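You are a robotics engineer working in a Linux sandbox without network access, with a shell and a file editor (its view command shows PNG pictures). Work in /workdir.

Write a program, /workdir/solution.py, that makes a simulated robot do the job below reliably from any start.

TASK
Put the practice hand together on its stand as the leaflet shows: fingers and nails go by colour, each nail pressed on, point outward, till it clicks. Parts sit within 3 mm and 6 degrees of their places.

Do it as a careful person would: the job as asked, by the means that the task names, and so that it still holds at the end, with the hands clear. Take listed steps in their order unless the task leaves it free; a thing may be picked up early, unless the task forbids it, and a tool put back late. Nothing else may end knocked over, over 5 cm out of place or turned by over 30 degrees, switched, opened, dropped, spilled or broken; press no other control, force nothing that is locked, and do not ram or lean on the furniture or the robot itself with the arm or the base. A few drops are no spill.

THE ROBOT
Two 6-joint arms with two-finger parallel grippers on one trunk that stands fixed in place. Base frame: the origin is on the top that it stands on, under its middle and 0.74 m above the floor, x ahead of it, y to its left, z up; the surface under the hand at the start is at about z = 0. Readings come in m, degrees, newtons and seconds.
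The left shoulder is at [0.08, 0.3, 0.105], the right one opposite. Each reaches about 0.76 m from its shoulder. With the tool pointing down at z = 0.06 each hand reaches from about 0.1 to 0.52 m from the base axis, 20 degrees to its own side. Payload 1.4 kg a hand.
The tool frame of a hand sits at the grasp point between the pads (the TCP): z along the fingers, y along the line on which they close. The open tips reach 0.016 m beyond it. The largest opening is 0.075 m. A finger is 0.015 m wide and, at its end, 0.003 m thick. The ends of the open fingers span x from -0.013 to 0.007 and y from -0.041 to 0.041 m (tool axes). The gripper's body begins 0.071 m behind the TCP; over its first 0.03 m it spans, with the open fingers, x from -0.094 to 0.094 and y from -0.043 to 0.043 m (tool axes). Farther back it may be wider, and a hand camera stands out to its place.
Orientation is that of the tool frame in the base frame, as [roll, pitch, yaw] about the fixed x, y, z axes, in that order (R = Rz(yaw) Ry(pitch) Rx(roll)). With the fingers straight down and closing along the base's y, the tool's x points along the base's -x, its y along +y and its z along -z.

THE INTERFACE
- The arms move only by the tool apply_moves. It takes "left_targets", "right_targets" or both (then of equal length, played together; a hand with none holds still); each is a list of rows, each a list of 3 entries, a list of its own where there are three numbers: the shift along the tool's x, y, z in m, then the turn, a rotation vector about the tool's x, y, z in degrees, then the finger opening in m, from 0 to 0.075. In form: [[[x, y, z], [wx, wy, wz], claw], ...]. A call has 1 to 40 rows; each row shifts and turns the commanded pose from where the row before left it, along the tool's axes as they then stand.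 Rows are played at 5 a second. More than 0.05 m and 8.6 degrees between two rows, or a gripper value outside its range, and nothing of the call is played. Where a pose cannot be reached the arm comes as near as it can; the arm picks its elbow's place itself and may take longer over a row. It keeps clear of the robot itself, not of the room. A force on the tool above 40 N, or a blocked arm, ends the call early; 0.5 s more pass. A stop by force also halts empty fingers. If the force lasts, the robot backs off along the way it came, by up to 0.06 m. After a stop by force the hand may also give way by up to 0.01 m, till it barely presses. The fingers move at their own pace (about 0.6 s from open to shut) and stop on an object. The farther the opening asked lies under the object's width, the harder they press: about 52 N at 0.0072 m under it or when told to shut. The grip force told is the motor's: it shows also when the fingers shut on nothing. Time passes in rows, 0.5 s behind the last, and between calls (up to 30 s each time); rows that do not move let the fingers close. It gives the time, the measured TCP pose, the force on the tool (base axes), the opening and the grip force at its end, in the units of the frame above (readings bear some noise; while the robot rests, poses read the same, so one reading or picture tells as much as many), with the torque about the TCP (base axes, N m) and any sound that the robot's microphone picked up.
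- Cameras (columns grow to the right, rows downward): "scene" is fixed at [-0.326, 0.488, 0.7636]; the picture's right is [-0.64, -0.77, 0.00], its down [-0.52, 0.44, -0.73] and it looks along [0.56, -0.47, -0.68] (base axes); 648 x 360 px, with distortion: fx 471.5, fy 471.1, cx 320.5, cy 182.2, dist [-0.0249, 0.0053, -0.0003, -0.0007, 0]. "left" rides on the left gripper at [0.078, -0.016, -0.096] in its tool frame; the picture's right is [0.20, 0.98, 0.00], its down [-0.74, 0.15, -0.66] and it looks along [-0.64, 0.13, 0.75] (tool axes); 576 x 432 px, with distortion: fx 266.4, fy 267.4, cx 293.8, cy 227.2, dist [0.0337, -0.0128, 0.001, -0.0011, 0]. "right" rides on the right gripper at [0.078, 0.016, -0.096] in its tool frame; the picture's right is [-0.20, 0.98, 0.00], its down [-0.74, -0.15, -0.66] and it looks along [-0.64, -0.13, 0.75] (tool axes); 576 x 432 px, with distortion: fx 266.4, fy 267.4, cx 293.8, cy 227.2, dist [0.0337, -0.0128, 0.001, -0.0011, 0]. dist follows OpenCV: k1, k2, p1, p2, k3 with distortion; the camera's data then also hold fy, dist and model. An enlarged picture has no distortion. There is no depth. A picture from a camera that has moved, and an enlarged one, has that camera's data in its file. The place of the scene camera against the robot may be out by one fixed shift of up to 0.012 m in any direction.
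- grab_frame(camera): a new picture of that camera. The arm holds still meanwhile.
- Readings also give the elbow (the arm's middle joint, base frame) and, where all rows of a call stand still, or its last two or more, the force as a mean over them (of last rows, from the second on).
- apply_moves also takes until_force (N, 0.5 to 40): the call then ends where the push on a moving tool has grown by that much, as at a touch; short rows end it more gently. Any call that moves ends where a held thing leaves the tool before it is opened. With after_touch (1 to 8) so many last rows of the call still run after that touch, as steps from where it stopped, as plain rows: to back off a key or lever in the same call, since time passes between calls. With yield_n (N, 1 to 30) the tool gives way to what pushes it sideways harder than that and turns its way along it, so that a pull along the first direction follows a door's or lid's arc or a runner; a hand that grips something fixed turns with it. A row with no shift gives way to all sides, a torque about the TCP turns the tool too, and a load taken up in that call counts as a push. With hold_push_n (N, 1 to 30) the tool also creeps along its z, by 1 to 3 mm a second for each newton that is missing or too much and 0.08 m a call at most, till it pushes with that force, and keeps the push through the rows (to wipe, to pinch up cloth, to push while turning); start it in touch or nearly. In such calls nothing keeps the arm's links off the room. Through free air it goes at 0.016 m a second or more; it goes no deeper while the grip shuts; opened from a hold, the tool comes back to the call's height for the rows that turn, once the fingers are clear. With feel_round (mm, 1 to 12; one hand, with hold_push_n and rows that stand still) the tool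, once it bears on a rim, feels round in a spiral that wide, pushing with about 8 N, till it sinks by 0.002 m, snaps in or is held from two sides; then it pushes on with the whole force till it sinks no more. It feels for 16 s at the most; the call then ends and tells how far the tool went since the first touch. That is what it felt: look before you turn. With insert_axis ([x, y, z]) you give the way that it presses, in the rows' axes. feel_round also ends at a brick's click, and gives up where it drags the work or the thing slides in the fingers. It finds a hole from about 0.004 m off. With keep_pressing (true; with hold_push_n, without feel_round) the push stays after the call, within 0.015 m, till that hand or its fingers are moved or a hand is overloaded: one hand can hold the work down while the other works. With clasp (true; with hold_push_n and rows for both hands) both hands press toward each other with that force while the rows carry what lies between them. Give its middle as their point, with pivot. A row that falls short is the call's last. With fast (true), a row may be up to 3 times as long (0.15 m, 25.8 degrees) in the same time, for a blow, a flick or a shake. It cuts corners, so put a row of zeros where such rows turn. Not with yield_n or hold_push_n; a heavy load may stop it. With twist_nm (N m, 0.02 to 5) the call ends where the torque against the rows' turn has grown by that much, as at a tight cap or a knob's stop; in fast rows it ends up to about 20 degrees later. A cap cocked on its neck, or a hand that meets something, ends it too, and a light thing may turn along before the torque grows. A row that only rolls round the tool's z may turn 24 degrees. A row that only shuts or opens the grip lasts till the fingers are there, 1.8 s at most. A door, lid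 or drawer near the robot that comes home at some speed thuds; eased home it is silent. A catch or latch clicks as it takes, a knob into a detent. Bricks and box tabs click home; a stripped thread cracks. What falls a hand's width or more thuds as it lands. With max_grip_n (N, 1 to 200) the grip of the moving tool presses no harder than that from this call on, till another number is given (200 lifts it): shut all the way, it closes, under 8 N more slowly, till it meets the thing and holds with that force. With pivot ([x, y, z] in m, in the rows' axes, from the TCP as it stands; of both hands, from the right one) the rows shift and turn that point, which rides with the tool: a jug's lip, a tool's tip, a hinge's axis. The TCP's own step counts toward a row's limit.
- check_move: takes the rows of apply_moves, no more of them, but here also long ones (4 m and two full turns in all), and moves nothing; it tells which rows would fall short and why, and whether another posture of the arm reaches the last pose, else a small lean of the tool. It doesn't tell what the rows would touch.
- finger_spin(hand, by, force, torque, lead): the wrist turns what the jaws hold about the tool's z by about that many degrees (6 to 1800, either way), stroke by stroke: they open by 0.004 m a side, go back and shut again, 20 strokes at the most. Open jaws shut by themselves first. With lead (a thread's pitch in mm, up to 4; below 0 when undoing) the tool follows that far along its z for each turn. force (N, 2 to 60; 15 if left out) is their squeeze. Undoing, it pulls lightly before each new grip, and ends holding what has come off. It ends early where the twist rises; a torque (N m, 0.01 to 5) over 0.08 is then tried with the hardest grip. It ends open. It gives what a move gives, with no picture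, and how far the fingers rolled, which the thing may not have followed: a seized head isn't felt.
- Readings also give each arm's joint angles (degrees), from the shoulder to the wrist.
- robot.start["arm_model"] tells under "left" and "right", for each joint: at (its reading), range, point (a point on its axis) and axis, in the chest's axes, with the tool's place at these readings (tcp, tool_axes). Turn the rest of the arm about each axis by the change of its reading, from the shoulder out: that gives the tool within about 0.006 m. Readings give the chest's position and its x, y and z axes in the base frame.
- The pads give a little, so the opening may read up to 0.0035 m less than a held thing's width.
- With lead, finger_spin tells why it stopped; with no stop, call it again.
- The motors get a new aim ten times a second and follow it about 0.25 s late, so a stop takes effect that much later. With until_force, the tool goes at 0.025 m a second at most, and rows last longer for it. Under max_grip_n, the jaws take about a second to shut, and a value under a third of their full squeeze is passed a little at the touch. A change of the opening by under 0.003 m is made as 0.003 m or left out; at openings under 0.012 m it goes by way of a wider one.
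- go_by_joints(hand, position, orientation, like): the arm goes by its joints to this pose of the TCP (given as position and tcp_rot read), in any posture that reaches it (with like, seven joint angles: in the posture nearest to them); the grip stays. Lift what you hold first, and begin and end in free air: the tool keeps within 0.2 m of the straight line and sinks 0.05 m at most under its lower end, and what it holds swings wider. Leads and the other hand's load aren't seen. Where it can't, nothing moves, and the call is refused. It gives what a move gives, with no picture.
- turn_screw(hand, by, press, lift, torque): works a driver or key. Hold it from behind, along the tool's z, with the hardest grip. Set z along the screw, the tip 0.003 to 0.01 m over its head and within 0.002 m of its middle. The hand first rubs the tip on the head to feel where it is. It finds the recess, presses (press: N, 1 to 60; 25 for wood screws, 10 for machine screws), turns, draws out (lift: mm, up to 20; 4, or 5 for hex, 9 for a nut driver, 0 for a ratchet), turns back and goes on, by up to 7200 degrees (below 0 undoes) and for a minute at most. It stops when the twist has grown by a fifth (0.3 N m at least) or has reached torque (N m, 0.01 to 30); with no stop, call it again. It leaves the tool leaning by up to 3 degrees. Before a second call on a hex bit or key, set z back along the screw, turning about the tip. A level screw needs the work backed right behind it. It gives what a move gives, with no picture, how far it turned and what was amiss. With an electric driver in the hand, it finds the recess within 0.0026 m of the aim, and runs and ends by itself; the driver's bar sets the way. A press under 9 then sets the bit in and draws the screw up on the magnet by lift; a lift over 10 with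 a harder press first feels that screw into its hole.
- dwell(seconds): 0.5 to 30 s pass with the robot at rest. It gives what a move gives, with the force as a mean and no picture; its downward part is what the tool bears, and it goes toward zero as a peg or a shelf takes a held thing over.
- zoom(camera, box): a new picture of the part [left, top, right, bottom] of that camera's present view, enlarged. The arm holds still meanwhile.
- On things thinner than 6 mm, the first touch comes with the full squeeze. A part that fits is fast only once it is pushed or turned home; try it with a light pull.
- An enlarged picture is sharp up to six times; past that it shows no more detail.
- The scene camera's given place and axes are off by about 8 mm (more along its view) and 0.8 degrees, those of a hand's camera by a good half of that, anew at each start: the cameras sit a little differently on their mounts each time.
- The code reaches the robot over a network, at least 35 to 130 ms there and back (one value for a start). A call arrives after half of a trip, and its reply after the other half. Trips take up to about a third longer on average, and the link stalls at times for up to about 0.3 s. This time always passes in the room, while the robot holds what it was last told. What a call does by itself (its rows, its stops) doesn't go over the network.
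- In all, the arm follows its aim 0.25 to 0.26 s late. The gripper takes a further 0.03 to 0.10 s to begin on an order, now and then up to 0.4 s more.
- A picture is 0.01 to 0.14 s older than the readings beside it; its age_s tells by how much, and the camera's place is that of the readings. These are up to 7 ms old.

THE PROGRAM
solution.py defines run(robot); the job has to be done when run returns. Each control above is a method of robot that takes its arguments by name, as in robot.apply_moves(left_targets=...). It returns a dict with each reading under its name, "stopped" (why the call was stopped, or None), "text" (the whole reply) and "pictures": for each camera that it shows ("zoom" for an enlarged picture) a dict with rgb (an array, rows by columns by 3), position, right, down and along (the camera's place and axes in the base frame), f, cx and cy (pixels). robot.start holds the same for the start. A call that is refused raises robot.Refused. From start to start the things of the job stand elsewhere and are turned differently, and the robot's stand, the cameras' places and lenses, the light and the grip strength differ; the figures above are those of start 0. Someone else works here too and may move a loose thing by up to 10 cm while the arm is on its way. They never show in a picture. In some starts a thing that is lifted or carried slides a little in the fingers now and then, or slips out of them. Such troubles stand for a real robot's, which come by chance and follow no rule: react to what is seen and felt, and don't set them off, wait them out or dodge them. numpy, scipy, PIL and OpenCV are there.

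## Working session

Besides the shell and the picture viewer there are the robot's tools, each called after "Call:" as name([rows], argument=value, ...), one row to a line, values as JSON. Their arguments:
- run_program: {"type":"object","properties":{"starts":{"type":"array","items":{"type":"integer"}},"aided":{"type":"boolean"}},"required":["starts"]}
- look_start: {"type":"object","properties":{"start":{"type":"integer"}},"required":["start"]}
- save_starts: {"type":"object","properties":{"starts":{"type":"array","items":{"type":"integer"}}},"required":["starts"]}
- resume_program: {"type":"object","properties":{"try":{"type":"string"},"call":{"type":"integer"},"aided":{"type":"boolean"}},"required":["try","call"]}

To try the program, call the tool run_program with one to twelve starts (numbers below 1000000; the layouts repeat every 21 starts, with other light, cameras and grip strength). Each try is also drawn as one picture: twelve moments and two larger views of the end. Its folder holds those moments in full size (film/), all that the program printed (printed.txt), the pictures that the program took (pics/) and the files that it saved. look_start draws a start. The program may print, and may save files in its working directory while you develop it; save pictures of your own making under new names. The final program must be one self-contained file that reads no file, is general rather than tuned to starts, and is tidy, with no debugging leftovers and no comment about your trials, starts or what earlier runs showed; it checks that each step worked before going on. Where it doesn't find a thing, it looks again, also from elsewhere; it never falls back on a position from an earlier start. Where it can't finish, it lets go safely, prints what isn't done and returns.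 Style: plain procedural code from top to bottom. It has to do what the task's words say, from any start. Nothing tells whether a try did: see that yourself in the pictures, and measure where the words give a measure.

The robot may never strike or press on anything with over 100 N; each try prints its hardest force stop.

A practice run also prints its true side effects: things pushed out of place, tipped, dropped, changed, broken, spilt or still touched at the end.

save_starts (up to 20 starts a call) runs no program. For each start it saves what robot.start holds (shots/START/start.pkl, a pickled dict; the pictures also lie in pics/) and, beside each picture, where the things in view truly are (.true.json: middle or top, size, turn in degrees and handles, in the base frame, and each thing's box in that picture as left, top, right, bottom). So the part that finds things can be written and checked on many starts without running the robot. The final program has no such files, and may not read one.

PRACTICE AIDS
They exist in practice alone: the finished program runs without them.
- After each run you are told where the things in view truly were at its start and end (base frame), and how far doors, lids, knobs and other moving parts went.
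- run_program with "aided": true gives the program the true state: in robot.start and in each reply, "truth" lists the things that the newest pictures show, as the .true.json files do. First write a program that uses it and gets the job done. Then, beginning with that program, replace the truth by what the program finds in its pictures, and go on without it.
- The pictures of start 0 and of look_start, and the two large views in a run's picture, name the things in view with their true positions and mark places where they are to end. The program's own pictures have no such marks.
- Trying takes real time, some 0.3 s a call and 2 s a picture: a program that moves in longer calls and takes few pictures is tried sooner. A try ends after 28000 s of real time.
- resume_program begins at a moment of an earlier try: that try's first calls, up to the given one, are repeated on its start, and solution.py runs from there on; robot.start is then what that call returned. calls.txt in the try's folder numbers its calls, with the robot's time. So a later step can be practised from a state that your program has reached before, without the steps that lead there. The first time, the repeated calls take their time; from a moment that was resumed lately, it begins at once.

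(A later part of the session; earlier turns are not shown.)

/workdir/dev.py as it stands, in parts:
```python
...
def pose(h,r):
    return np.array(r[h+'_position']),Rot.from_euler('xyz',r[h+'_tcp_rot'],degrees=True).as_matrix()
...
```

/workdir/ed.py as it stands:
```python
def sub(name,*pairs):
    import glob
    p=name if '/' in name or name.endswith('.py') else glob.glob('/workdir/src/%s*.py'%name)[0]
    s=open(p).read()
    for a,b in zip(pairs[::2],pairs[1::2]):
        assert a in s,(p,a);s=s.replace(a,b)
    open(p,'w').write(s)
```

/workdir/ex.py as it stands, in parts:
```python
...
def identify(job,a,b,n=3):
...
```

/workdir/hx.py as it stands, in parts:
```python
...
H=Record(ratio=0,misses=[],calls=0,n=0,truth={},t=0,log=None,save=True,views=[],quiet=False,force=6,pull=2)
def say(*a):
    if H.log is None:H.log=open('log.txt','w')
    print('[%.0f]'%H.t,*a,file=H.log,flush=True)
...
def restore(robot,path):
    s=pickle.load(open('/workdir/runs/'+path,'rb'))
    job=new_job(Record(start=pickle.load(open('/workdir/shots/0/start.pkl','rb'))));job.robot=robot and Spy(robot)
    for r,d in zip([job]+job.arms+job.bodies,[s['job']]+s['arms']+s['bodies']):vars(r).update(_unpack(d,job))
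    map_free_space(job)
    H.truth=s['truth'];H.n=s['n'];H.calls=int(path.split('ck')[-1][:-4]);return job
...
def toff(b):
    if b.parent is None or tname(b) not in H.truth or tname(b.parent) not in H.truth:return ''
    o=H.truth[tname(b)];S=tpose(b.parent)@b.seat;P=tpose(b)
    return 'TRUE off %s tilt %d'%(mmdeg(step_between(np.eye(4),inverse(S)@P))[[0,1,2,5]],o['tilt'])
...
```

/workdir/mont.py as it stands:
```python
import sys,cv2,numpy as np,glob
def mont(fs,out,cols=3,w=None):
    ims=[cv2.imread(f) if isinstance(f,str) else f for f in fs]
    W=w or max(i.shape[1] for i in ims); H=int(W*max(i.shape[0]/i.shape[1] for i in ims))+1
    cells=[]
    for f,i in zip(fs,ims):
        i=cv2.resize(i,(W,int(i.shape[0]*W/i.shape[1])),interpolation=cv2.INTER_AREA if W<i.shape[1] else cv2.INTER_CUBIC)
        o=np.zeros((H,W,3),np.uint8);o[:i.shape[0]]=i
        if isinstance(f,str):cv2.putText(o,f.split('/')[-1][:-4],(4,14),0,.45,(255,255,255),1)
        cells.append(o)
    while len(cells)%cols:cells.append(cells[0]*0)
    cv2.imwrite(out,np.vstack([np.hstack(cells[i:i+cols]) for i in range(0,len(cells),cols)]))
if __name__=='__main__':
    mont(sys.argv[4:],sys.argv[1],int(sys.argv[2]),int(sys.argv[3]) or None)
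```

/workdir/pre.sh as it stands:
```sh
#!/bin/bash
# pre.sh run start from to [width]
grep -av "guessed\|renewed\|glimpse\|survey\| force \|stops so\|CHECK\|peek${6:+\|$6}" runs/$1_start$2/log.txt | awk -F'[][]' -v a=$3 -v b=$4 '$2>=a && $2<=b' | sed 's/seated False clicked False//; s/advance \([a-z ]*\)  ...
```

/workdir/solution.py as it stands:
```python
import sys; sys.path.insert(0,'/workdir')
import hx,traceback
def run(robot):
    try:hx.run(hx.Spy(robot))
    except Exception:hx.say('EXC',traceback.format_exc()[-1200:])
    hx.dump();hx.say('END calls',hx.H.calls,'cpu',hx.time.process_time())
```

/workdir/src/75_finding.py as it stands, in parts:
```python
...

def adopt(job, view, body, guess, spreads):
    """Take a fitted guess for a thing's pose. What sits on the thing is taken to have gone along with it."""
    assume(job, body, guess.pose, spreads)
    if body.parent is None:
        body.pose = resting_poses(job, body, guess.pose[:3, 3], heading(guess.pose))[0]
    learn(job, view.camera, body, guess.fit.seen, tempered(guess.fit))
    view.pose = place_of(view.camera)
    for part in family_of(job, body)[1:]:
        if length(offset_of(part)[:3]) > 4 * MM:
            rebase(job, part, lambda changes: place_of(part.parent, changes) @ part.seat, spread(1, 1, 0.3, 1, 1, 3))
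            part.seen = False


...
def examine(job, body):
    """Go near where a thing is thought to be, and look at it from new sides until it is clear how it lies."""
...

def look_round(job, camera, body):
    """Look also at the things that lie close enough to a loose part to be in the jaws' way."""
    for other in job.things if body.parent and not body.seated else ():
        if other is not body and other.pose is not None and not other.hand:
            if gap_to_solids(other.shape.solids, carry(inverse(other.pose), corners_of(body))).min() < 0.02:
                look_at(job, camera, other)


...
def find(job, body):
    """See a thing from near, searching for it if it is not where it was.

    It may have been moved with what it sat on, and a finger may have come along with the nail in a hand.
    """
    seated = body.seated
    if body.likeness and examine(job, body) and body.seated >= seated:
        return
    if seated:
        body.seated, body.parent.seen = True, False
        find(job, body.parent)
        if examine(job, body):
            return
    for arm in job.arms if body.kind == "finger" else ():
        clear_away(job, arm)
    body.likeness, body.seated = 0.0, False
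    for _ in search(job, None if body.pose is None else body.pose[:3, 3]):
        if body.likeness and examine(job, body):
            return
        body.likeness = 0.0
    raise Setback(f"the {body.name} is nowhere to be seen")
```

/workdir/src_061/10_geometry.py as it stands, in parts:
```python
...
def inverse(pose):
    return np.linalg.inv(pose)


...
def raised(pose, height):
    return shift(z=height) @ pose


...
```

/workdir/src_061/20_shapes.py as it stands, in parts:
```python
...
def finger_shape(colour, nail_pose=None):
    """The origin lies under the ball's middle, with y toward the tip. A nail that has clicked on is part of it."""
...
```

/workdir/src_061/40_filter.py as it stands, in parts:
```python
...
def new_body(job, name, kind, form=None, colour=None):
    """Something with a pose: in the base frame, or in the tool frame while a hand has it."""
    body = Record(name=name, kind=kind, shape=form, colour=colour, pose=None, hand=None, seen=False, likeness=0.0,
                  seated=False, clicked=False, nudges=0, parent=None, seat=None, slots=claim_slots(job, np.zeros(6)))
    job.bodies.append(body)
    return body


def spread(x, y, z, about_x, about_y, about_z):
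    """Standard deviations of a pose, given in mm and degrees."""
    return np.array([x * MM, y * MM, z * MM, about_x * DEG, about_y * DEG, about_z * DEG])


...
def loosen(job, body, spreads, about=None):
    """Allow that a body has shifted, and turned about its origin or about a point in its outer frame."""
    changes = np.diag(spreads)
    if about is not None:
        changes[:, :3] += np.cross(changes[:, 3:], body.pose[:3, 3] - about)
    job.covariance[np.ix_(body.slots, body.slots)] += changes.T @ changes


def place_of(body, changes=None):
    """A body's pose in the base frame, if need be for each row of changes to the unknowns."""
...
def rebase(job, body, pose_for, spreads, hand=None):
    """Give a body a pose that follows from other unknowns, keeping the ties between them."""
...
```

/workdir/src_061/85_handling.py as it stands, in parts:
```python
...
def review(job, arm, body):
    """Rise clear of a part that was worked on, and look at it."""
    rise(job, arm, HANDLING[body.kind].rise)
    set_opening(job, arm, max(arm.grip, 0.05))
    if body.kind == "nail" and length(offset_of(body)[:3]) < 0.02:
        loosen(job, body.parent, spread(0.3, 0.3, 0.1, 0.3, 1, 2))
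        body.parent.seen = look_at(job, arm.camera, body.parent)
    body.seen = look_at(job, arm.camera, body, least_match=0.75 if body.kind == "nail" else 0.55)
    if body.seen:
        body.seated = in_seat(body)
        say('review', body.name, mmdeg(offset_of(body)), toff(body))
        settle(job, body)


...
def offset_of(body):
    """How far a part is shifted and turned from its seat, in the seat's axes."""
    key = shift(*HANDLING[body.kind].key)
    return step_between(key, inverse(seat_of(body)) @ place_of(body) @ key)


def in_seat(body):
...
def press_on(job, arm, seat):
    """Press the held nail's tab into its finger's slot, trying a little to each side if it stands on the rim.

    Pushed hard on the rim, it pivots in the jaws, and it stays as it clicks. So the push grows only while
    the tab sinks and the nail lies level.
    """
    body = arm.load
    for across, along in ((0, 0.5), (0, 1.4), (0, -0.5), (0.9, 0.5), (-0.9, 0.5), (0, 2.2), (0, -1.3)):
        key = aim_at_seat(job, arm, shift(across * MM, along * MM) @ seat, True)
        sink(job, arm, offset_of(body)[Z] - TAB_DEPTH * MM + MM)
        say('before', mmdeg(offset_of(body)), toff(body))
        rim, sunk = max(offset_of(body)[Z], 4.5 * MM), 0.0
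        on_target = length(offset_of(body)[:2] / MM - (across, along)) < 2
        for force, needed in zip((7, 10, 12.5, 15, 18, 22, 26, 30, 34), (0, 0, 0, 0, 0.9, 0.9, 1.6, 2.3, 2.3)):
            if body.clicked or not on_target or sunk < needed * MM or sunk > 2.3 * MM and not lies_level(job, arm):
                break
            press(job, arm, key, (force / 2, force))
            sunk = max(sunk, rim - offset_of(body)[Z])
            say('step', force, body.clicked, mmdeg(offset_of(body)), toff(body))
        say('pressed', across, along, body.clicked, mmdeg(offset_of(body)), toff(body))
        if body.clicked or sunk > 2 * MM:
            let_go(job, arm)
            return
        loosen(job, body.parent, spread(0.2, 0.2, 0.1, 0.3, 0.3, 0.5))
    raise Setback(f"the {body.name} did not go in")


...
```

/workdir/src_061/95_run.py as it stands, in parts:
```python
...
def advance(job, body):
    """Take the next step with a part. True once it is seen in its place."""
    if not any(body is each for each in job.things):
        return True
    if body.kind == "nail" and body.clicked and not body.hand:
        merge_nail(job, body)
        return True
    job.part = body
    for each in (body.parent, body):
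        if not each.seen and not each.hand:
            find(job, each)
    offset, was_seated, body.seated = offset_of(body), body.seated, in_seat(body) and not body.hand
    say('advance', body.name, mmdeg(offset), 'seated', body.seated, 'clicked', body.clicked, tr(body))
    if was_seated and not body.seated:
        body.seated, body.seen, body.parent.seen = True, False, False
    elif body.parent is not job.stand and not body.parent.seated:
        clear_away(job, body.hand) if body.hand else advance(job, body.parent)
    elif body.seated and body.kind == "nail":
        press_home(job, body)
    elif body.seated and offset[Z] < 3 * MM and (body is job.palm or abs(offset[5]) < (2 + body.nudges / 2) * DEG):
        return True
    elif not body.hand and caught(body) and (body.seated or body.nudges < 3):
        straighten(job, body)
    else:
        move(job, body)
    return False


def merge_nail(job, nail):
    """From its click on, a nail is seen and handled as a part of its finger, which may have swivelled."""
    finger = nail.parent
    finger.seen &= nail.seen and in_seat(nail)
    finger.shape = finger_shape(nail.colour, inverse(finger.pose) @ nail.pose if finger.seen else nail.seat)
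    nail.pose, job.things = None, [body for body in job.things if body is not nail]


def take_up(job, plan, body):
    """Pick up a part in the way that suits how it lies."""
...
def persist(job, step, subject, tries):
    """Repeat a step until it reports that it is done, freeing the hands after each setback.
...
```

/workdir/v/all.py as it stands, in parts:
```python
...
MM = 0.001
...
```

View /workdir/v/a.png

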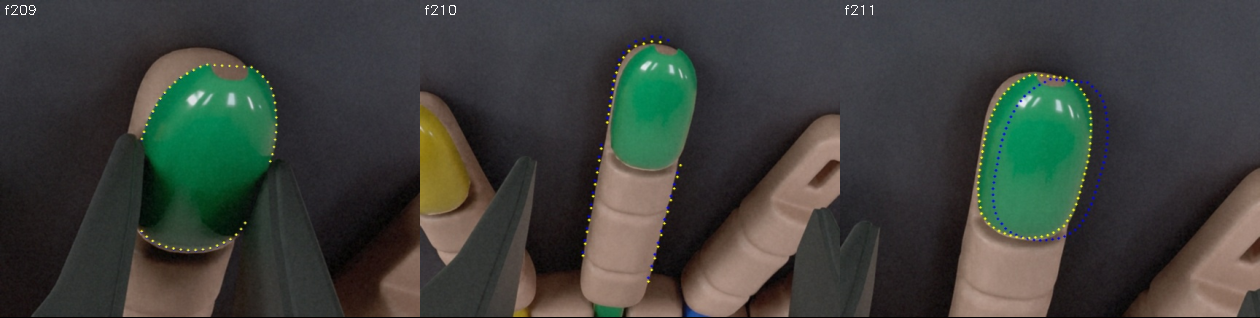

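```bash
cd /workdir; d=runs/063_start1066; python3 mont.py v/a.png 4 320 $d/f250.jpg $d/f251.jpg $d/f252.jpg $d/f253.jpg $d/f254.jpg $d/f255.jpg $d/f256.jpg $d/f258.jpg; ./pre.sh 063 1066 1776 2700 110 'fit\| home\|TEXT\|slot\|step\|deliver\|shut' | grep -av "finger False" | head -70
```

```text
[1776] examine purple nail True 2.62 lead 0.49 [325.5 76.2 11.6 -28.3 -4.2 -4.] T [324. 76. 12.] yaw -28 tilt 
[1776] adv T [324. 76. 12.] yaw -28 tilt 5
[1776] pick right [-2.3 -7.2 16.2 90. -8. 144.] cost 2.4
[1803] SETBACK the purple finger is not where it was
[1829] examine palm True 0.62 lead 0.62 [502.6 -61.7 11.8 1.3 0.3 -0.6] T [494. -66. 23.] yaw 1 tilt 0
[1871] review purple nail [-175.1 -105.2 -7.4 -19.2 2.4 -20.7] TRUE off [0.1 0.9 -0.2 -1.] tilt 19
[1889] examine purple finger True 0.65 lead 0.33 [316.9 -29.2 1.7 -43.5 -2.5 -3.8] T [335. -12. 12.] yaw -42 t
[1889] adv T [354. 9. 13.] yaw -43 tilt 19
[1889] adv T [335. -12. 12.] yaw -42 tilt 8
[1889] pick right [-0. 26.9 19.2 90. 0. 144.] cost 1.6
[1926] set in 0 0 [-0.7 -2.4 1.7 0.3 -0.2 0.1] TRUE off [-1.8 -1.3 1.5 0.] tilt 1
[1986] examine purple finger True 0.26 lead 0.01 [556.4 44.5 21.8 151.7 -1. -91.8] T [546. 9. 20.] yaw -31 til
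[1994] examine purple nail False 1.46 lead 0.01 [561.3 31. 20.8 -28.8 -3.8 -7.] T [561. 33. 24.] yaw -31 tilt 
[2001] examine purple nail True 1.12 lead 0.07 [560.3 32.1 23.4 149.8 12.4 -1.2] T [561. 33. 24.] yaw -31 tilt
[2001] adv T [561. 33. 24.] yaw -31 tilt 14
[2001] adv T [546. 9. 20.] yaw -31 tilt 0
[2001] pick left [11.5 30.5 3.2 90. -71.4 0.] cost 3.9
[2047] examine purple finger True 0.30 lead 0.09 [234.2 165.2 14.3 -136.9 -2.1 179.5] T [253. 144. 8.] yaw -13
[2047] adv T [272. 123. 12.] yaw -138 tilt 14
[2047] adv T [253. 144. 8.] yaw -137 tilt 0
[2047] pick left [0.1 31.2 -2.9 -90. 0.6 -9.] cost 0.5
[2075] review purple finger [-355.2 -3.3 8.3 -78.2 -139.6 -11.1] TRUE off [-357.3 7. -12.5 -61.] tilt 0
[2075] adv T [283. 169. 12.] yaw -91 tilt 14
[2075] adv T [255. 170. 8.] yaw -91 tilt 0
[2075] pick left [4. 31.2 -2.2 -90. 21.3 -9.] cost 0.5
[2106] examine purple finger True 0.34 lead 0.09 [277.8 172.6 15.5 -91.8 -1.2 173.9] T [306. 170. 8.] yaw -92 
[2106] adv T [334. 169. 12.] yaw -93 tilt 14
[2106] adv T [306. 170. 8.] yaw -92 tilt 0
[2106] pick left [-1.3 31.2 -2.8 -90. -6.7 -9.] cost 0.5
[2133] examine purple finger True 0.44 lead 0.11 [285.4 151.7 16.5 -87.2 -2.3 179.2] T [314. 151. 8.] yaw -87 
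[2133] adv T [342. 152. 12.] yaw -88 tilt 14
[2133] adv T [314. 151. 8.] yaw -87 tilt 0
[2133] pick left [-0.1 31.2 -2.9 -90. -0.7 -9.] cost 0.5
[2163] examine purple finger True 0.33 lead 0.19 [293. 99.7 15.2 -82.6 -0.7 -177.2] T [321. 103. 8.] yaw -82 t
[2163] adv T [349. 106. 12.] yaw -83 tilt 15
[2163] adv T [321. 103. 8.] yaw -82 tilt 0
[2163] pick left [0.5 31.2 -2.9 -90. 2.5 -9.] cost 0.5
[2196] examine purple finger True 0.33 lead 0.17 [234.9 88.5 15.7 -103.3 -2.2 177.9] T [262. 81. 8.] yaw -104 
[2196] adv T [289. 75. 12.] yaw -104 tilt 15
[2196] adv T [262. 81. 8.] yaw -104 tilt 0
[2196] pick left [-0.5 31.2 -2.9 -90. -2.4 -9.] cost 0.5
[2221] review purple finger [-281.8 -102.7 8.3 121.7 121.9 -19.2] TRUE off [-280.9 -101.8 -12.5 -90.] tilt 0
[2221] adv T [287. 10. 12.] yaw -120 tilt 15
[2221] adv T [263. 24. 8.] yaw -120 tilt 0
[2221] pick left [-2.5 31.2 -2.6 -90. -13.4 -9.] cost 0.5
[2252] examine purple finger True 0.36 lead 0.02 [220.4 32. 15. -119. -1.6 179.3] T [245. 18. 8.] yaw -119 til
[2252] adv T [269. 4. 12.] yaw -119 tilt 15
[2252] adv T [245. 18. 8.] yaw -119 tilt 0
[2252] pick left [-0.1 31.2 -2.9 -90. -0.7 -9.] cost 0.5
[2278] review purple finger [-292.6 -117. 8.4 100. 138.7 -15.1] TRUE off [-291.8 -115.3 -12.5 -72.] tilt 0
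[2278] adv T [278. 20. 12.] yaw -102 tilt 15
[2278] adv T [250. 26. 8.] yaw -102 tilt 0
[2278] pick left [-2.3 31.2 -2.7 -90. -12.3 -9.] cost 0.5
[2312] examine purple finger True 0.28 lead 0.07 [233.1 11.8 15.2 -93.3 -1. 172.7] T [260. 8. 8.] yaw -95 tilt
[2312] adv T [288. 6. 12.] yaw -95 tilt 15
[2312] adv T [260. 8. 8.] yaw -95 tilt 0
[2312] pick left [-1.4 31.2 -2.8 -90. -7.2 -9.] cost 0.5
[2346] examine purple finger True 0.29 lead 0.03 [247.5 -97.8 16.4 -158.5 -1.1 177.4] T [257. -125. 8.] yaw -1
[2346] adv T [267. -151. 12.] yaw -159 tilt 15
[2346] adv T [257. -125. 8.] yaw -159 tilt 0
[2346] pick right [-0.3 32. -2.9 90. 1.6 -9.] cost 0.5
[2388] examine purple finger True 0.40 lead 0.05 [275.3 41.4 16.6 59.9 2.4 175.6] T [252. 56. 8.] yaw 57 tilt 
[2388] adv T [228. 72. 12.] yaw 57 tilt 16
[2388] adv T [252. 56. 8.] yaw 57 tilt 0
[2388] pick left [-0.9 32. -2.9 90. 4.6 -9.] cost 0.5
[2420] review purple finger [-234.8 -67.8 6.8 -104.3 129.4 18.2] TRUE off [-231.1 -61. -12.5 76.] tilt 0
[2420] adv T [262. 87. 12.] yaw 46 tilt 16
[2420] adv T [282. 68. 8.] yaw 46 tilt 0
[2420] pick left [-3.4 32. -2.4 90. 18.1 -9.] cost 0.5
[2445] review purple finger [-240.1 -65.1 6.5 -79.9 142.7 16.] TRUE off [-234.2 -61.4 -12.5 56.] tilt 0
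```

View /workdir/v/a.png

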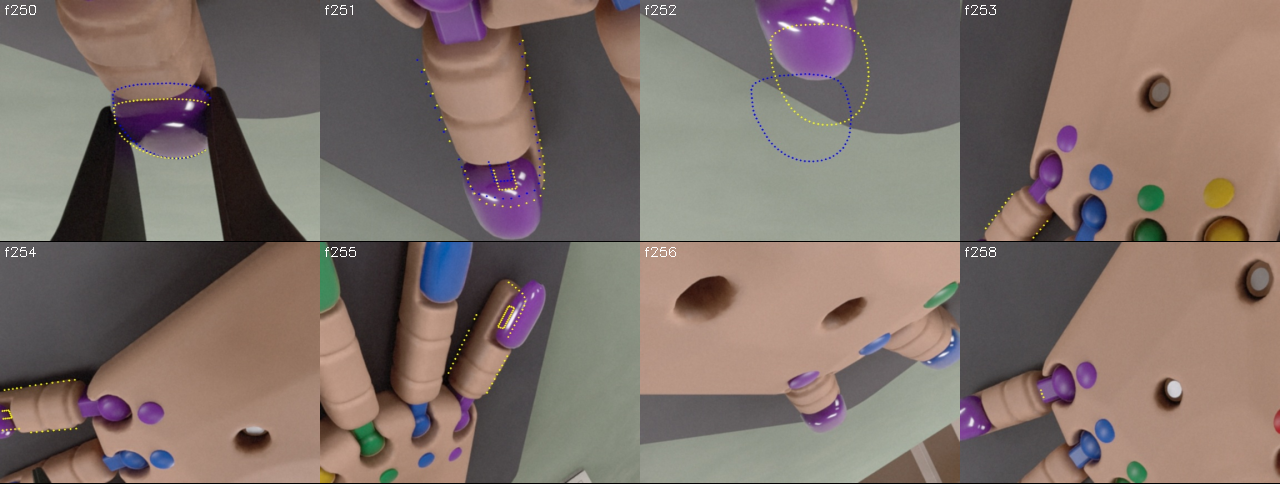

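```bash
cd /workdir; ./pre.sh 063 1066 2560 2760 120 ' home\|TEXT\|slot\|step\|deliver\|shut\|DONE' | head -24; echo ...; ./pre.sh 063 1066 3000 3130 120 ' home\|TEXT\|slot\|step\|deliver\|shut\|DONE' | head -30; grep -a "SETBACK" runs/063_start1066/log.txt | awk '{printf "%s ", $1}'
```

```text
[2568] fit 463 purple finger m0.78 n53 s2.0
[2569] fit 464 purple finger m0.72 n49 s1.9
[2575] fit 465 purple finger m0.76 n32 s0.7
[2578] fit 466 purple finger m0.74 n31 s0.5
[2587] fit 467 purple finger m0.46 n31 s1.3
[2587] FAILED purple nail TRUE off [-0.1 0.9 2.9 -0.] tilt 17
[2597] fit 468 palm m0.86 n95 s1.0
[2597] fit 469 red finger m0.91 n90 s1.2
[2597] fit 470 yellow finger m0.88 n103 s0.6
[2597] fit 471 green finger m0.98 n112 s0.7
[2597] fit 472 blue finger m0.99 n111 s0.9
[2597] fit 473 left purple finger None
[2606] fit 474 palm m0.61 n19 s0.7
[2606] fit 475 red finger m0.96 n99 s1.0
[2606] fit 476 yellow finger m1.00 n111 s1.1
[2606] fit 477 green finger m0.89 n106 s0.5
[2606] fit 478 blue finger m0.92 n105 s1.3
[2606] fit 479 purple finger m0.42 n27 s3.3
[2606] advance palm [-0.6 1.1 0.2 0.1 0.4 0.7] seated True clicked False T [494. -66. 23.] yaw 2 tilt 0
[2606] advance red finger [0.8 -0.2 -0.2 -0.1 -0.4 -0.6] seated True clicked False T [433. -47. 20.] yaw 63 tilt 0
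[2606] advance yellow finger [-0.1 0.3 -0.4 0.8 1.2 0.1] seated True clicked False T [453. 24. 20.] yaw 25 tilt 0
[2606] advance green finger [0.2 -0.2 -0.2 0.6 2.4 -0.8] seated True clicked False T [486. 38. 20.] yaw 5 tilt 0
[2606] advance blue finger [0. -0.6 -0.2 0.3 0.6 -1.] seated True clicked False T [519. 31. 20.] yaw -12 tilt 0
[2609] examine purple finger False 0.27 lead 0.14 [251.6 36.1 13.5 -82.8 -0.2 179.7] T [280. 39. 8.] yaw -82 tilt 0
...
[3007] fit 552 purple finger m0.29 n19 s2.2
[3007] fit 553 purple finger m0.47 n31 s3.1
[3007] SETBACK the purple finger is not where it was
[3011] examine purple finger False 0.33 lead 0.12 [217.1 159.6 17.4 149.8 3.4 -179.6] T [199. 133. 8.] yaw 148 tilt 0
[3015] examine purple finger True 0.29 lead 0.09 [215.4 158.1 15.4 148.3 -0.8 179.6] T [199. 133. 8.] yaw 148 tilt 0
[3015] adv T [199. 133. 8.] yaw 148 tilt 0
[3015] pick right [-0.1 32. -2.9 90. 0.6 -9.] cost 0.5
[3030] fit 556 purple finger m0.71 n48 s0.6
[3031] fit 557 purple finger m0.69 n47 s1.3
[3037] fit 558 purple finger m0.54 n22 s1.0
[3040] fit 559 purple finger m0.54 n21 s0.3
[3050] fit 560 purple finger m0.44 n30 s1.3
[3052] examine purple finger False 0.28 lead 0.11 [230.8 204.4 13.8 122.4 3.2 177.] T [204. 187. 8.] yaw 120 tilt 0
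[3060] examine purple finger True 0.25 lead 0.05 [229.7 202.9 15.2 121.4 0.4 177.8] T [204. 187. 8.] yaw 120 tilt 0
[3060] adv T [204. 187. 8.] yaw 120 tilt 0
[3060] pick right [2.1 32. -4. 90. -7.1 -9.] cost 1.2
[3070] fit 563 purple finger m0.57 n40 s0.6
[3071] fit 564 purple finger m0.59 n41 s0.6
[3077] fit 565 purple finger m0.48 n20 s1.2
[3077] fit 566 purple finger m0.50 n21 s0.8
[3083] fit 567 purple finger m0.51 n21 s1.2
[3094] fit 568 purple finger m0.55 n36 s4.0
[3094] review purple finger [-351.8 37.3 2.2 -122.2 -87.7 -55.4] TRUE off [-356.1 47.4 -12.5 -108.] tilt 0
[3094] adv T [267. 184. 8.] yaw -138 tilt 0
[3094] pick left [7.6 31.2 0.2 -90. 44.5 -9.] cost 0.5
[3106] fit 569 purple finger m0.49 n31 s4.1
[3106] fit 570 purple finger m0.43 n29 s2.5
[3106] SETBACK the purple finger is not where it was
[3108] examine purple finger True 0.44 lead 0.25 [248.2 207.9 17.2 -136.9 -1.1 178.3] T [267. 184. 8.] yaw -138 tilt 0
[3108] adv T [267. 184. 8.] yaw -138 tilt 0
[549] [596] [608] [1013] [1093] [1121] [1171] [1299] [1665] [1803] [2536] [2676] [2806] [2874] [3007] [3106] [3159] [3200] [3231] [3273] [3333] [3409] [3473] [3578] [3596] [3820] [4050] [4107] [4207] [4270] [4381] [4532] [4576] [4912] [5492] [5638] [5863] [6129] 
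```

```bash
cd /workdir; python3 - <<'E'
from ed import sub
sub('40','''seated=False, clicked=False, nudges=0,''','''seated=False, pressed=False, clicked=False, nudges=0,''')
sub('75','''def adopt(job, view, body, guess, spreads):
''','''def lodge(job, body):
    """Take a part to be in its seat, wherever its parent is. A nail that has not clicked stands proud of it."""
    proud = body.kind == "nail" and not body.clicked
    rebase(job, body, lambda changes: place_of(body.parent, changes) @ raised(body.seat, 2 * MM * proud),
           spread(1, 1, 1.5, 6, 4, 3) if proud else spread(1, 1, 0.5, 2, 2, 3))
    body.seen, body.seated, body.likeness = False, True, 1.0


def merged(job, body):
    return not any(body is each for each in job.things)


def merge_nail(job, nail, pose):
    """See and handle a nail as a part of its finger, on which it has a pose."""
    nail.parent.shape = finger_shape(nail.colour, pose)
    nail.pose, job.things = None, [body for body in job.things if body is not nail]


def split_nail(job, nail):
    """Let a merged nail be a thing of its own again, of which it is not known where it is."""
    nail.parent.shape = finger_shape(nail.colour)
    nail.seen, nail.seated, nail.likeness = False, False, 0.0
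    job.things.append(nail)


def adopt(job, view, body, guess, spreads):
''',
'''            rebase(job, part, lambda changes: place_of(part.parent, changes) @ part.seat, spread(1, 1, 0.3, 1, 1, 3))
            part.seen = False
''','''            lodge(job, part)
''',
'''def look_round(job, camera, body):
''','''def identify(job, body):
    """Examine a thing. A nail that was pressed without a click may be wedged in its finger, so try that first.

    It then stays merged with a finger that is out of its socket.
    """
    for nail in job.nails:
        if nail.parent is body and nail.pressed and not nail.clicked and not nail.hand:
            merge_nail(job, nail, raised(nail.seat, 2 * MM))
            found = examine(job, body)
            if body.seated or not found:
                split_nail(job, nail)
            if found and body.seated:
                lodge(job, nail)
            if found:
                return True
    return examine(job, body)


def look_round(job, camera, body):
''',
'''    if body.likeness and examine(job, body) and body.seated >= seated:
        return
''','''    if body.likeness and identify(job, body) and body.seated >= seated:
        return
''',
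'''        if examine(job, body):
            return
    for arm in job.arms if''','''        if merged(job, body) or body.likeness and identify(job, body):
            return
    for arm in job.arms if''',
'''        if body.likeness and examine(job, body):
            return
        body.likeness = 0.0''','''        if body.likeness and identify(job, body):
            return
        body.likeness = 0.0''')
sub('85','''        loosen(job, body.parent, spread(0.3, 0.3, 0.1, 0.3, 1, 2))
        body.parent.seen''','''        loosen(job, body.parent, spread(0.3, 0.3, 0.1, 0.3, 1, 2))
        lodge(job, body)
        body.parent.seen''',
'''        rim, sunk = max(offset_of(body)[Z], 4.5 * MM), 0.0
''','''        rim, sunk, body.pressed = max(offset_of(body)[Z], 4.5 * MM), 0.0, True
''')
sub('95','''    if not any(body is each for each in job.things):
        return True
    if body.kind == "nail" and body.clicked and not body.hand:
        merge_nail(job, body)
        return True
    job.part = body
    for each in (body.parent, body):
        if not each.seen and not each.hand:
            find(job, each)
''','''    if body.kind == "nail" and body.clicked and not body.hand:
        if not merged(job, body):
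            body.parent.seen &= body.seen and in_seat(body)
            merge_nail(job, body, inverse(body.parent.pose) @ body.pose if body.parent.seen else body.seat)
        return True
    job.part = body
    for each in (body.parent, body):
        if not each.seen and not each.hand and not merged(job, each):
            find(job, each)
    if merged(job, body):
        if advance(job, body.parent):
            split_nail(job, body)
            lodge(job, body)
        return False
''','''def merge_nail(job, nail):
    """From its click on, a nail is seen and handled as a part of its finger, which may have swivelled."""
    finger = nail.parent
    finger.seen &= nail.seen and in_seat(nail)
    finger.shape = finger_shape(nail.colour, inverse(finger.pose) @ nail.pose if finger.seen else nail.seat)
    nail.pose, job.things = None, [body for body in job.things if body is not nail]


''','',
'''    """Take the next step with a part. True once it is seen in its place."""''','''    """Take the next step with a part. True once it is seen in its place; a nail is there from its click on."""''')
E
grep -a "CHECKPOINT" runs/063_start1066/log.txt | sed -n '9,13p'; cat sol_nails.py sol_keep.py | head -40
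```

```text
[913] CHECKPOINT 744
[970] CHECKPOINT 800
[1376] CHECKPOINT 1124
[2592] CHECKPOINT 1946
[2606] CHECKPOINT 1961
import sys; sys.path.insert(0,'/workdir')
import hx,traceback,pickle
from hx import *
def rec(job,arm,body):
    o=H.truth[tname(body)];return dict(est=place_of(body),tool=tool_pose(arm),tilt=o['tilt'],yaw=o['yaw'],centre=o['centre'])
def trial(job,body,rng,out):
    job.part=body
    if not body.seen:find(job,body)
    if abs(body.pose[2,0])>.3 or body.pose[2,2]<0:return
    room=survey_room(job,[body])
    for k in range(40):
        p=dict(tilt=rng.choice([-27,-18,-9,0,0,9,9,18]),lean=rng.choice([0,0,0,0,8,-8]),turn=rng.choice([-90,-90,-90,90]),depth=rng.choice([-.3,-.8,-.8,-2]),place=rng.choice([-2.5,-1.5]),sq=rng.choice([50,50,25]))
        g=shift(0,p['place']*MM,(p['depth']-abs(p['tilt'])/45-abs(p['lean'])/40)*MM)@jaw_poses(p['turn']*DEG,p['tilt']*DEG,p['lean']*DEG,.015)
        c=[strain(room,a,body,body.pose@g[None])[0] for a in job.arms]
        if min(c)<.6:break
    else:return
    arm=job.arms[int(np.argmin(c))];HANDLING['nail'].squeeze=p['sq']
    reach_down(job,arm,body,g,opening_for(.015),0)
    p['pre']=inverse(tool_pose(arm))@body.pose;p['pretilt']=H.truth[tname(body)]['tilt']
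    take_hold(job,arm,body,.015);p['op']=arm.opening;p['prior']=body.pose.copy()
    rise(job,arm,.035);H.save=2;p['ok']=check_load(job,arm);H.save=False;p['n']=H.n;p['rel']=body.pose.copy();p['cam']=arm.camera.pose.copy();p['m']=[rec(job,arm,body)]
    q0=arm.q.copy();P=place_of(body);n=0
    for pitch,roll in ((24,25),(24,-25),(0,25),(0,-25),(10,15),(10,-15)):
        q=readings_for(arm,raised(P,.025)@spin(X,pitch*DEG)@spin(Y,roll*DEG)@inverse(body.pose))
        if joint_room(q)>0 and n<2:
            try:travel(job,arm,q)
            except Setback:continue
            p['m'].append(rec(job,arm,body));n+=1
    out.append(p);pickle.dump(out,open('nails.pkl','wb'))
    put_down(job,arm,P@shift()@np.eye(4) if False else shift(*P[:2,3])@spin(Z,heading(P))@NAIL_AT_REST)
    if arm.load is not None:lower_load(job,arm)
def run(robot):
    H.save=False
    job=startup(robot);rng=np.random.default_rng(int(robot.start['left_position'][1]*1e4)+int(robot.start['right_position'][2]*1e4));out=[]
    for k in range(25):
        if len(out)>=14:break
        try:trial(job,job.nails[k%5],rng,out)
        except (Setback,robot.Refused) as e:
            say('SETBACK',e)
            try:
```

```bash
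cd /workdir; python3 - <<'E'
from ed import sub
sub('75','''    """Let a merged nail be a thing of its own again, of which it is not known where it is."""
    nail.parent.shape = finger_shape(nail.colour)
    nail.seen, nail.seated, nail.likeness = False, False, 0.0
    job.things.append(nail)
''','''    """Let a merged nail be a thing of its own again, which stands in its slot."""
    nail.parent.shape = finger_shape(nail.colour)
    job.things.append(nail)
    lodge(job, nail)
''','''            merge_nail(job, nail, raised(nail.seat, 2 * MM))
            found = examine(job, body)
            if body.seated or not found:
                split_nail(job, nail)
            if found and body.seated:
                lodge(job, nail)
            if found:
                return True
''','''            elsewhere = nail.pose if nail.seen else None
            merge_nail(job, nail, raised(nail.seat, 2 * MM))
            if examine(job, body):
                if body.seated:
                    split_nail(job, nail)
                return True
            split_nail(job, nail)
            nail.pose, nail.seated, nail.likeness = elsewhere, False, float(elsewhere is not None)
''','''merged(job, body) or body.likeness and identify(job, body):''','''merged(job, body) or body.pose is not None and identify(job, body):''')
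sub('95','''            split_nail(job, body)
            lodge(job, body)
''','''            split_nail(job, body)
''')
E
cat > sol_res.py <<'E'
import sys; sys.path.insert(0,'/workdir')
import hx,traceback
from hx import *
CK='063_start1066/ck1946.pkl'
def run(robot):
    job=restore(robot,CK)
    for b in job.bodies:
        if not hasattr(b,'pressed') or b.kind=='nail':b.pressed=b.kind=='nail' and 'ck1946' in CK
    for n in job.nails:
        if n.clicked:n.parent.shape=finger_shape(n.colour,n.seat)
    try:
        say('RESULT',persist(job,advance,job.nails[4],40),toff(job.nails[4]))
        persist(job,check_hand,[b for b in job.parts if b.pose is not None],2)
        say('FINAL',toff(job.fingers[4]),toff(job.nails[4]))
    except Exception:say('EXC',traceback.format_exc()[-1200:])
    say('END calls',H.calls)
E
cp sol_res.py solution.py; python3 -c "import hx"
```

```text
(no output)
```

Call:
resume_program(try="063_start1066", call=1946, aided=true)

```text
start 1066: the program ran to its end; ended at 2898 s after 259 calls; force stops 0; side effects: none; picture: runs/064_start1066/film.png
truly, at the start (base frame, m): hand stand middle [0.492, -0.023, 0.015], turned 1.0 degrees; practice palm middle [0.749, -0.074, 0.011], turned -65.0 degrees; red ball thumb middle [0.113, 0.144, 0.008], turned -121.0 degrees; yellow ball finger middle [0.371, 0.189, 0.008], turned 17.0 degrees; green ball finger middle [0.114, 0.04, 0.008], turned 5.0 degrees; blue ball finger middle [0.338, 0.082, 0.008], turned -1.0 degrees; purple ball finger middle [0.208, 0.083, 0.008], turned 113.0 degrees; red almond nail middle [0.322, -0.136, 0.006], turned -23.0 degrees; yellow almond nail middle [0.2, -0.092, 0.006], turned 28.0 degrees; green almond nail middle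 [0.424, 0.148, 0.006], turned 11.0 degrees; blue almond nail middle [0.248, -0.123, 0.006], turned -18.0 degrees; purple almond nail middle [0.223, 0.152, 0.006], turned -30.0 degrees; leaflet middle [0.517, -0.346, 0.133], turned -174.0 degrees; tip holder middle [0.245, -0.047, 0.01], turned 0.0 degrees
truly, at the end (base frame, m): hand stand middle [0.492, -0.023, 0.015], turned 1.0 degrees; practice palm middle [0.494, -0.066, 0.023], turned 2.0 degrees; red ball thumb middle [0.433, -0.047, 0.02], turned 63.0 degrees; yellow ball finger middle [0.453, 0.024, 0.02], turned 25.0 degrees; blue ball finger middle [0.518, 0.031, 0.02], turned -12.0 degrees; purple ball finger middle [0.546, 0.011, 0.02], turned -30.0 degrees; red almond nail middle [0.411, -0.036, 0.022], turned 64.0 degrees; green almond nail middle [0.483, 0.077, 0.023], turned 5.0 degrees; blue almond nail middle [0.526, 0.066, 0.022], turned -12.0 degrees; purple almond nail middle [0.56, 0.034, 0.021], turned -29.0 degrees; tip holder middle [0.245, -0.047, 0.01], turned 0.0 degrees; leaflet middle [0.517, -0.346, 0.133], turned -174.0 degrees
```

```bash
cd /workdir; ./pre.sh 064 1066 0 9999 130 ' home\|TEXT\|slot\|shut' | head -60
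```

```text
[2598] examine purple finger False 0.48 lead 0.19 [254.1 35.8 -0.7 -82.6 -1. 2.1] T [280. 39. 8.] yaw -82 tilt 0
[2603] examine purple finger True 0.47 lead 0.23 [253.7 36.3 -0.1 -82.4 -0.8 2.2] T [280. 39. 8.] yaw -82 tilt 0
[2603] adv T [280. 39. 8.] yaw -82 tilt 0
[2603] pick left [-4.5 31.2 20.6 90. -16. 171.] cost 1.5
[2612] fit 470 purple finger m0.87 n103 s1.2
[2613] fit 471 purple finger m0.87 n99 s0.9
[2624] fit 472 purple finger m0.82 n54 s1.0
[2624] deliver [-3. 32. 20.1 90.3 -14.2 169.5] seat inf rest 2.7 [255. 39. 0. 0.]
[2627] fit 473 purple finger m0.80 n53 s0.7
[2636] fit 474 purple finger m0.90 n102 s0.8
[2636] review purple finger [-258.8 -98.3 -9.3 -2.1 1.3 -21.2] TRUE off [-260. -93.6 -12.5 -22.] tilt 0
[2636] adv T [283. 52. 8.] yaw -52 tilt 0
[2636] pick left [-4.5 31.2 20.6 90. -16. 171.] cost 1.5
[2640] fit 475 purple finger m0.86 n101 s1.3
[2642] fit 476 purple finger m0.88 n101 s0.6
[2651] fit 477 purple finger m0.73 n49 s0.9
[2651] deliver [-3.6 31.6 20.9 90. -16.7 170.1] seat 0.4 rest 2.7 [249. 53. 0. 0.]
[2655] fit 478 palm m0.93 n68 s1.4
[2657] fit 479 purple finger m0.75 n52 s0.6
[2657] fit 480 palm m0.91 n70 s1.3
[2661] INWAY [-2.8 2. -8.6] at [548.5 14. 66.7 59.7 -17.3 169.6] q [-29.6 57.4 33.5 69.8 -10.6 -87.9] aim [-0.1 -1.6 3.3 -1.8 -0.3
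[2661] SETBACK something is in the way of the left hand
[2663] adv T [555. 6. 89.] yaw -30 tilt 7
[2663] deliver [-3.5 32. 20.6 89.9 -16.5 169.9] seat 1.5 rest 3.3 [385. 121. 0. 0.]
[2668] fit 481 purple finger m0.72 n48 s0.9
[2678] fit 482 purple finger m0.88 n99 s1.2
[2678] review purple finger [-203.8 41.1 -9.2 -1.9 2.6 -40.7] TRUE off [-203.3 43.2 -12.5 -41.] tilt 0
[2678] adv T [405. 134. 8.] yaw -71 tilt 0
[2678] pick right [-0. 26.9 19.2 90. 0. 144.] cost 1.5
[2691] fit 483 purple finger m0.87 n91 s0.8
[2692] fit 484 purple finger m0.75 n76 s2.1
[2699] fit 485 purple finger m0.86 n49 s1.0
[2699] deliver [-1.2 26.5 17.6 93. 1.5 145.6] seat 1.9 rest 3.3 [337. 129. 0. 0.]
[2703] fit 486 palm m0.88 n70 s0.6
[2705] fit 487 purple finger m0.88 n50 s1.0
[2705] fit 488 palm m0.82 n66 s0.3
[2713] fit 489 palm m0.84 n67 s1.2
[2729] fit 490 purple finger m0.89 n41 s0.7
[2729] set in 0 0 [-2.5 -2.6 16.3 0.1 -0.2 0.2] TRUE off [-3.2 -2.5 15.5 2.] tilt 1
[2732] fit 491 purple finger m0.86 n48 s0.5
[2732] fit 492 palm m0.89 n71 s0.4
[2738] INWAY [-3.5 -1.9 -9.5] at [547.5 9.6 65.4 62.6 1.2 143.8] q [28.1 59.9 31.3 59.9 -20.6 -28.6] aim [-0.1 -1.2 2. -1.3 -0.2 0
[2738] SETBACK something is in the way of the right hand
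[2740] adv T [540. -3. 87.] yaw -28 tilt 2
[2740] deliver [-0.8 25.9 17.9 92.5 1.9 144.9] seat 2.4 rest 4.4 [527. -173. 0. 0.]
[2746] fit 493 purple finger m0.86 n49 s0.7
[2755] fit 494 purple finger m0.85 n85 s1.7
[2755] review purple finger [73.9 -143.7 -11. -2.1 1.9 -66.3] TRUE off [73.7 -143.2 -12.5 -66.] tilt 0
[2755] adv T [553. -178. 8.] yaw -96 tilt 0
[2755] pick right [-4.7 28.3 21.2 90. -16. 153.] cost 2.3
[2760] fit 495 purple finger m0.84 n91 s1.3
[2761] fit 496 purple finger m0.77 n80 s0.6
[2767] fit 497 purple finger m0.73 n55 s1.4
[2767] deliver [-6.4 27.6 20.9 92.9 -18.6 152.7] seat 2.6 rest 4.0 [359. -167. 0. 0.]
[2772] fit 498 palm m0.88 n70 s0.4
[2775] fit 499 purple finger m0.64 n48 s1.3
[2775] fit 500 palm m0.86 n69 s0.7
[2783] fit 501 palm m0.86 n69 s0.9
[2798] fit 502 purple finger m0.62 n28 s1.9
[2798] set in 0 0 [0.8 0. 3.5 1.5 7.8 2.1] TRUE off [-0.6 -0.1 4.5 3.] tilt 4
```

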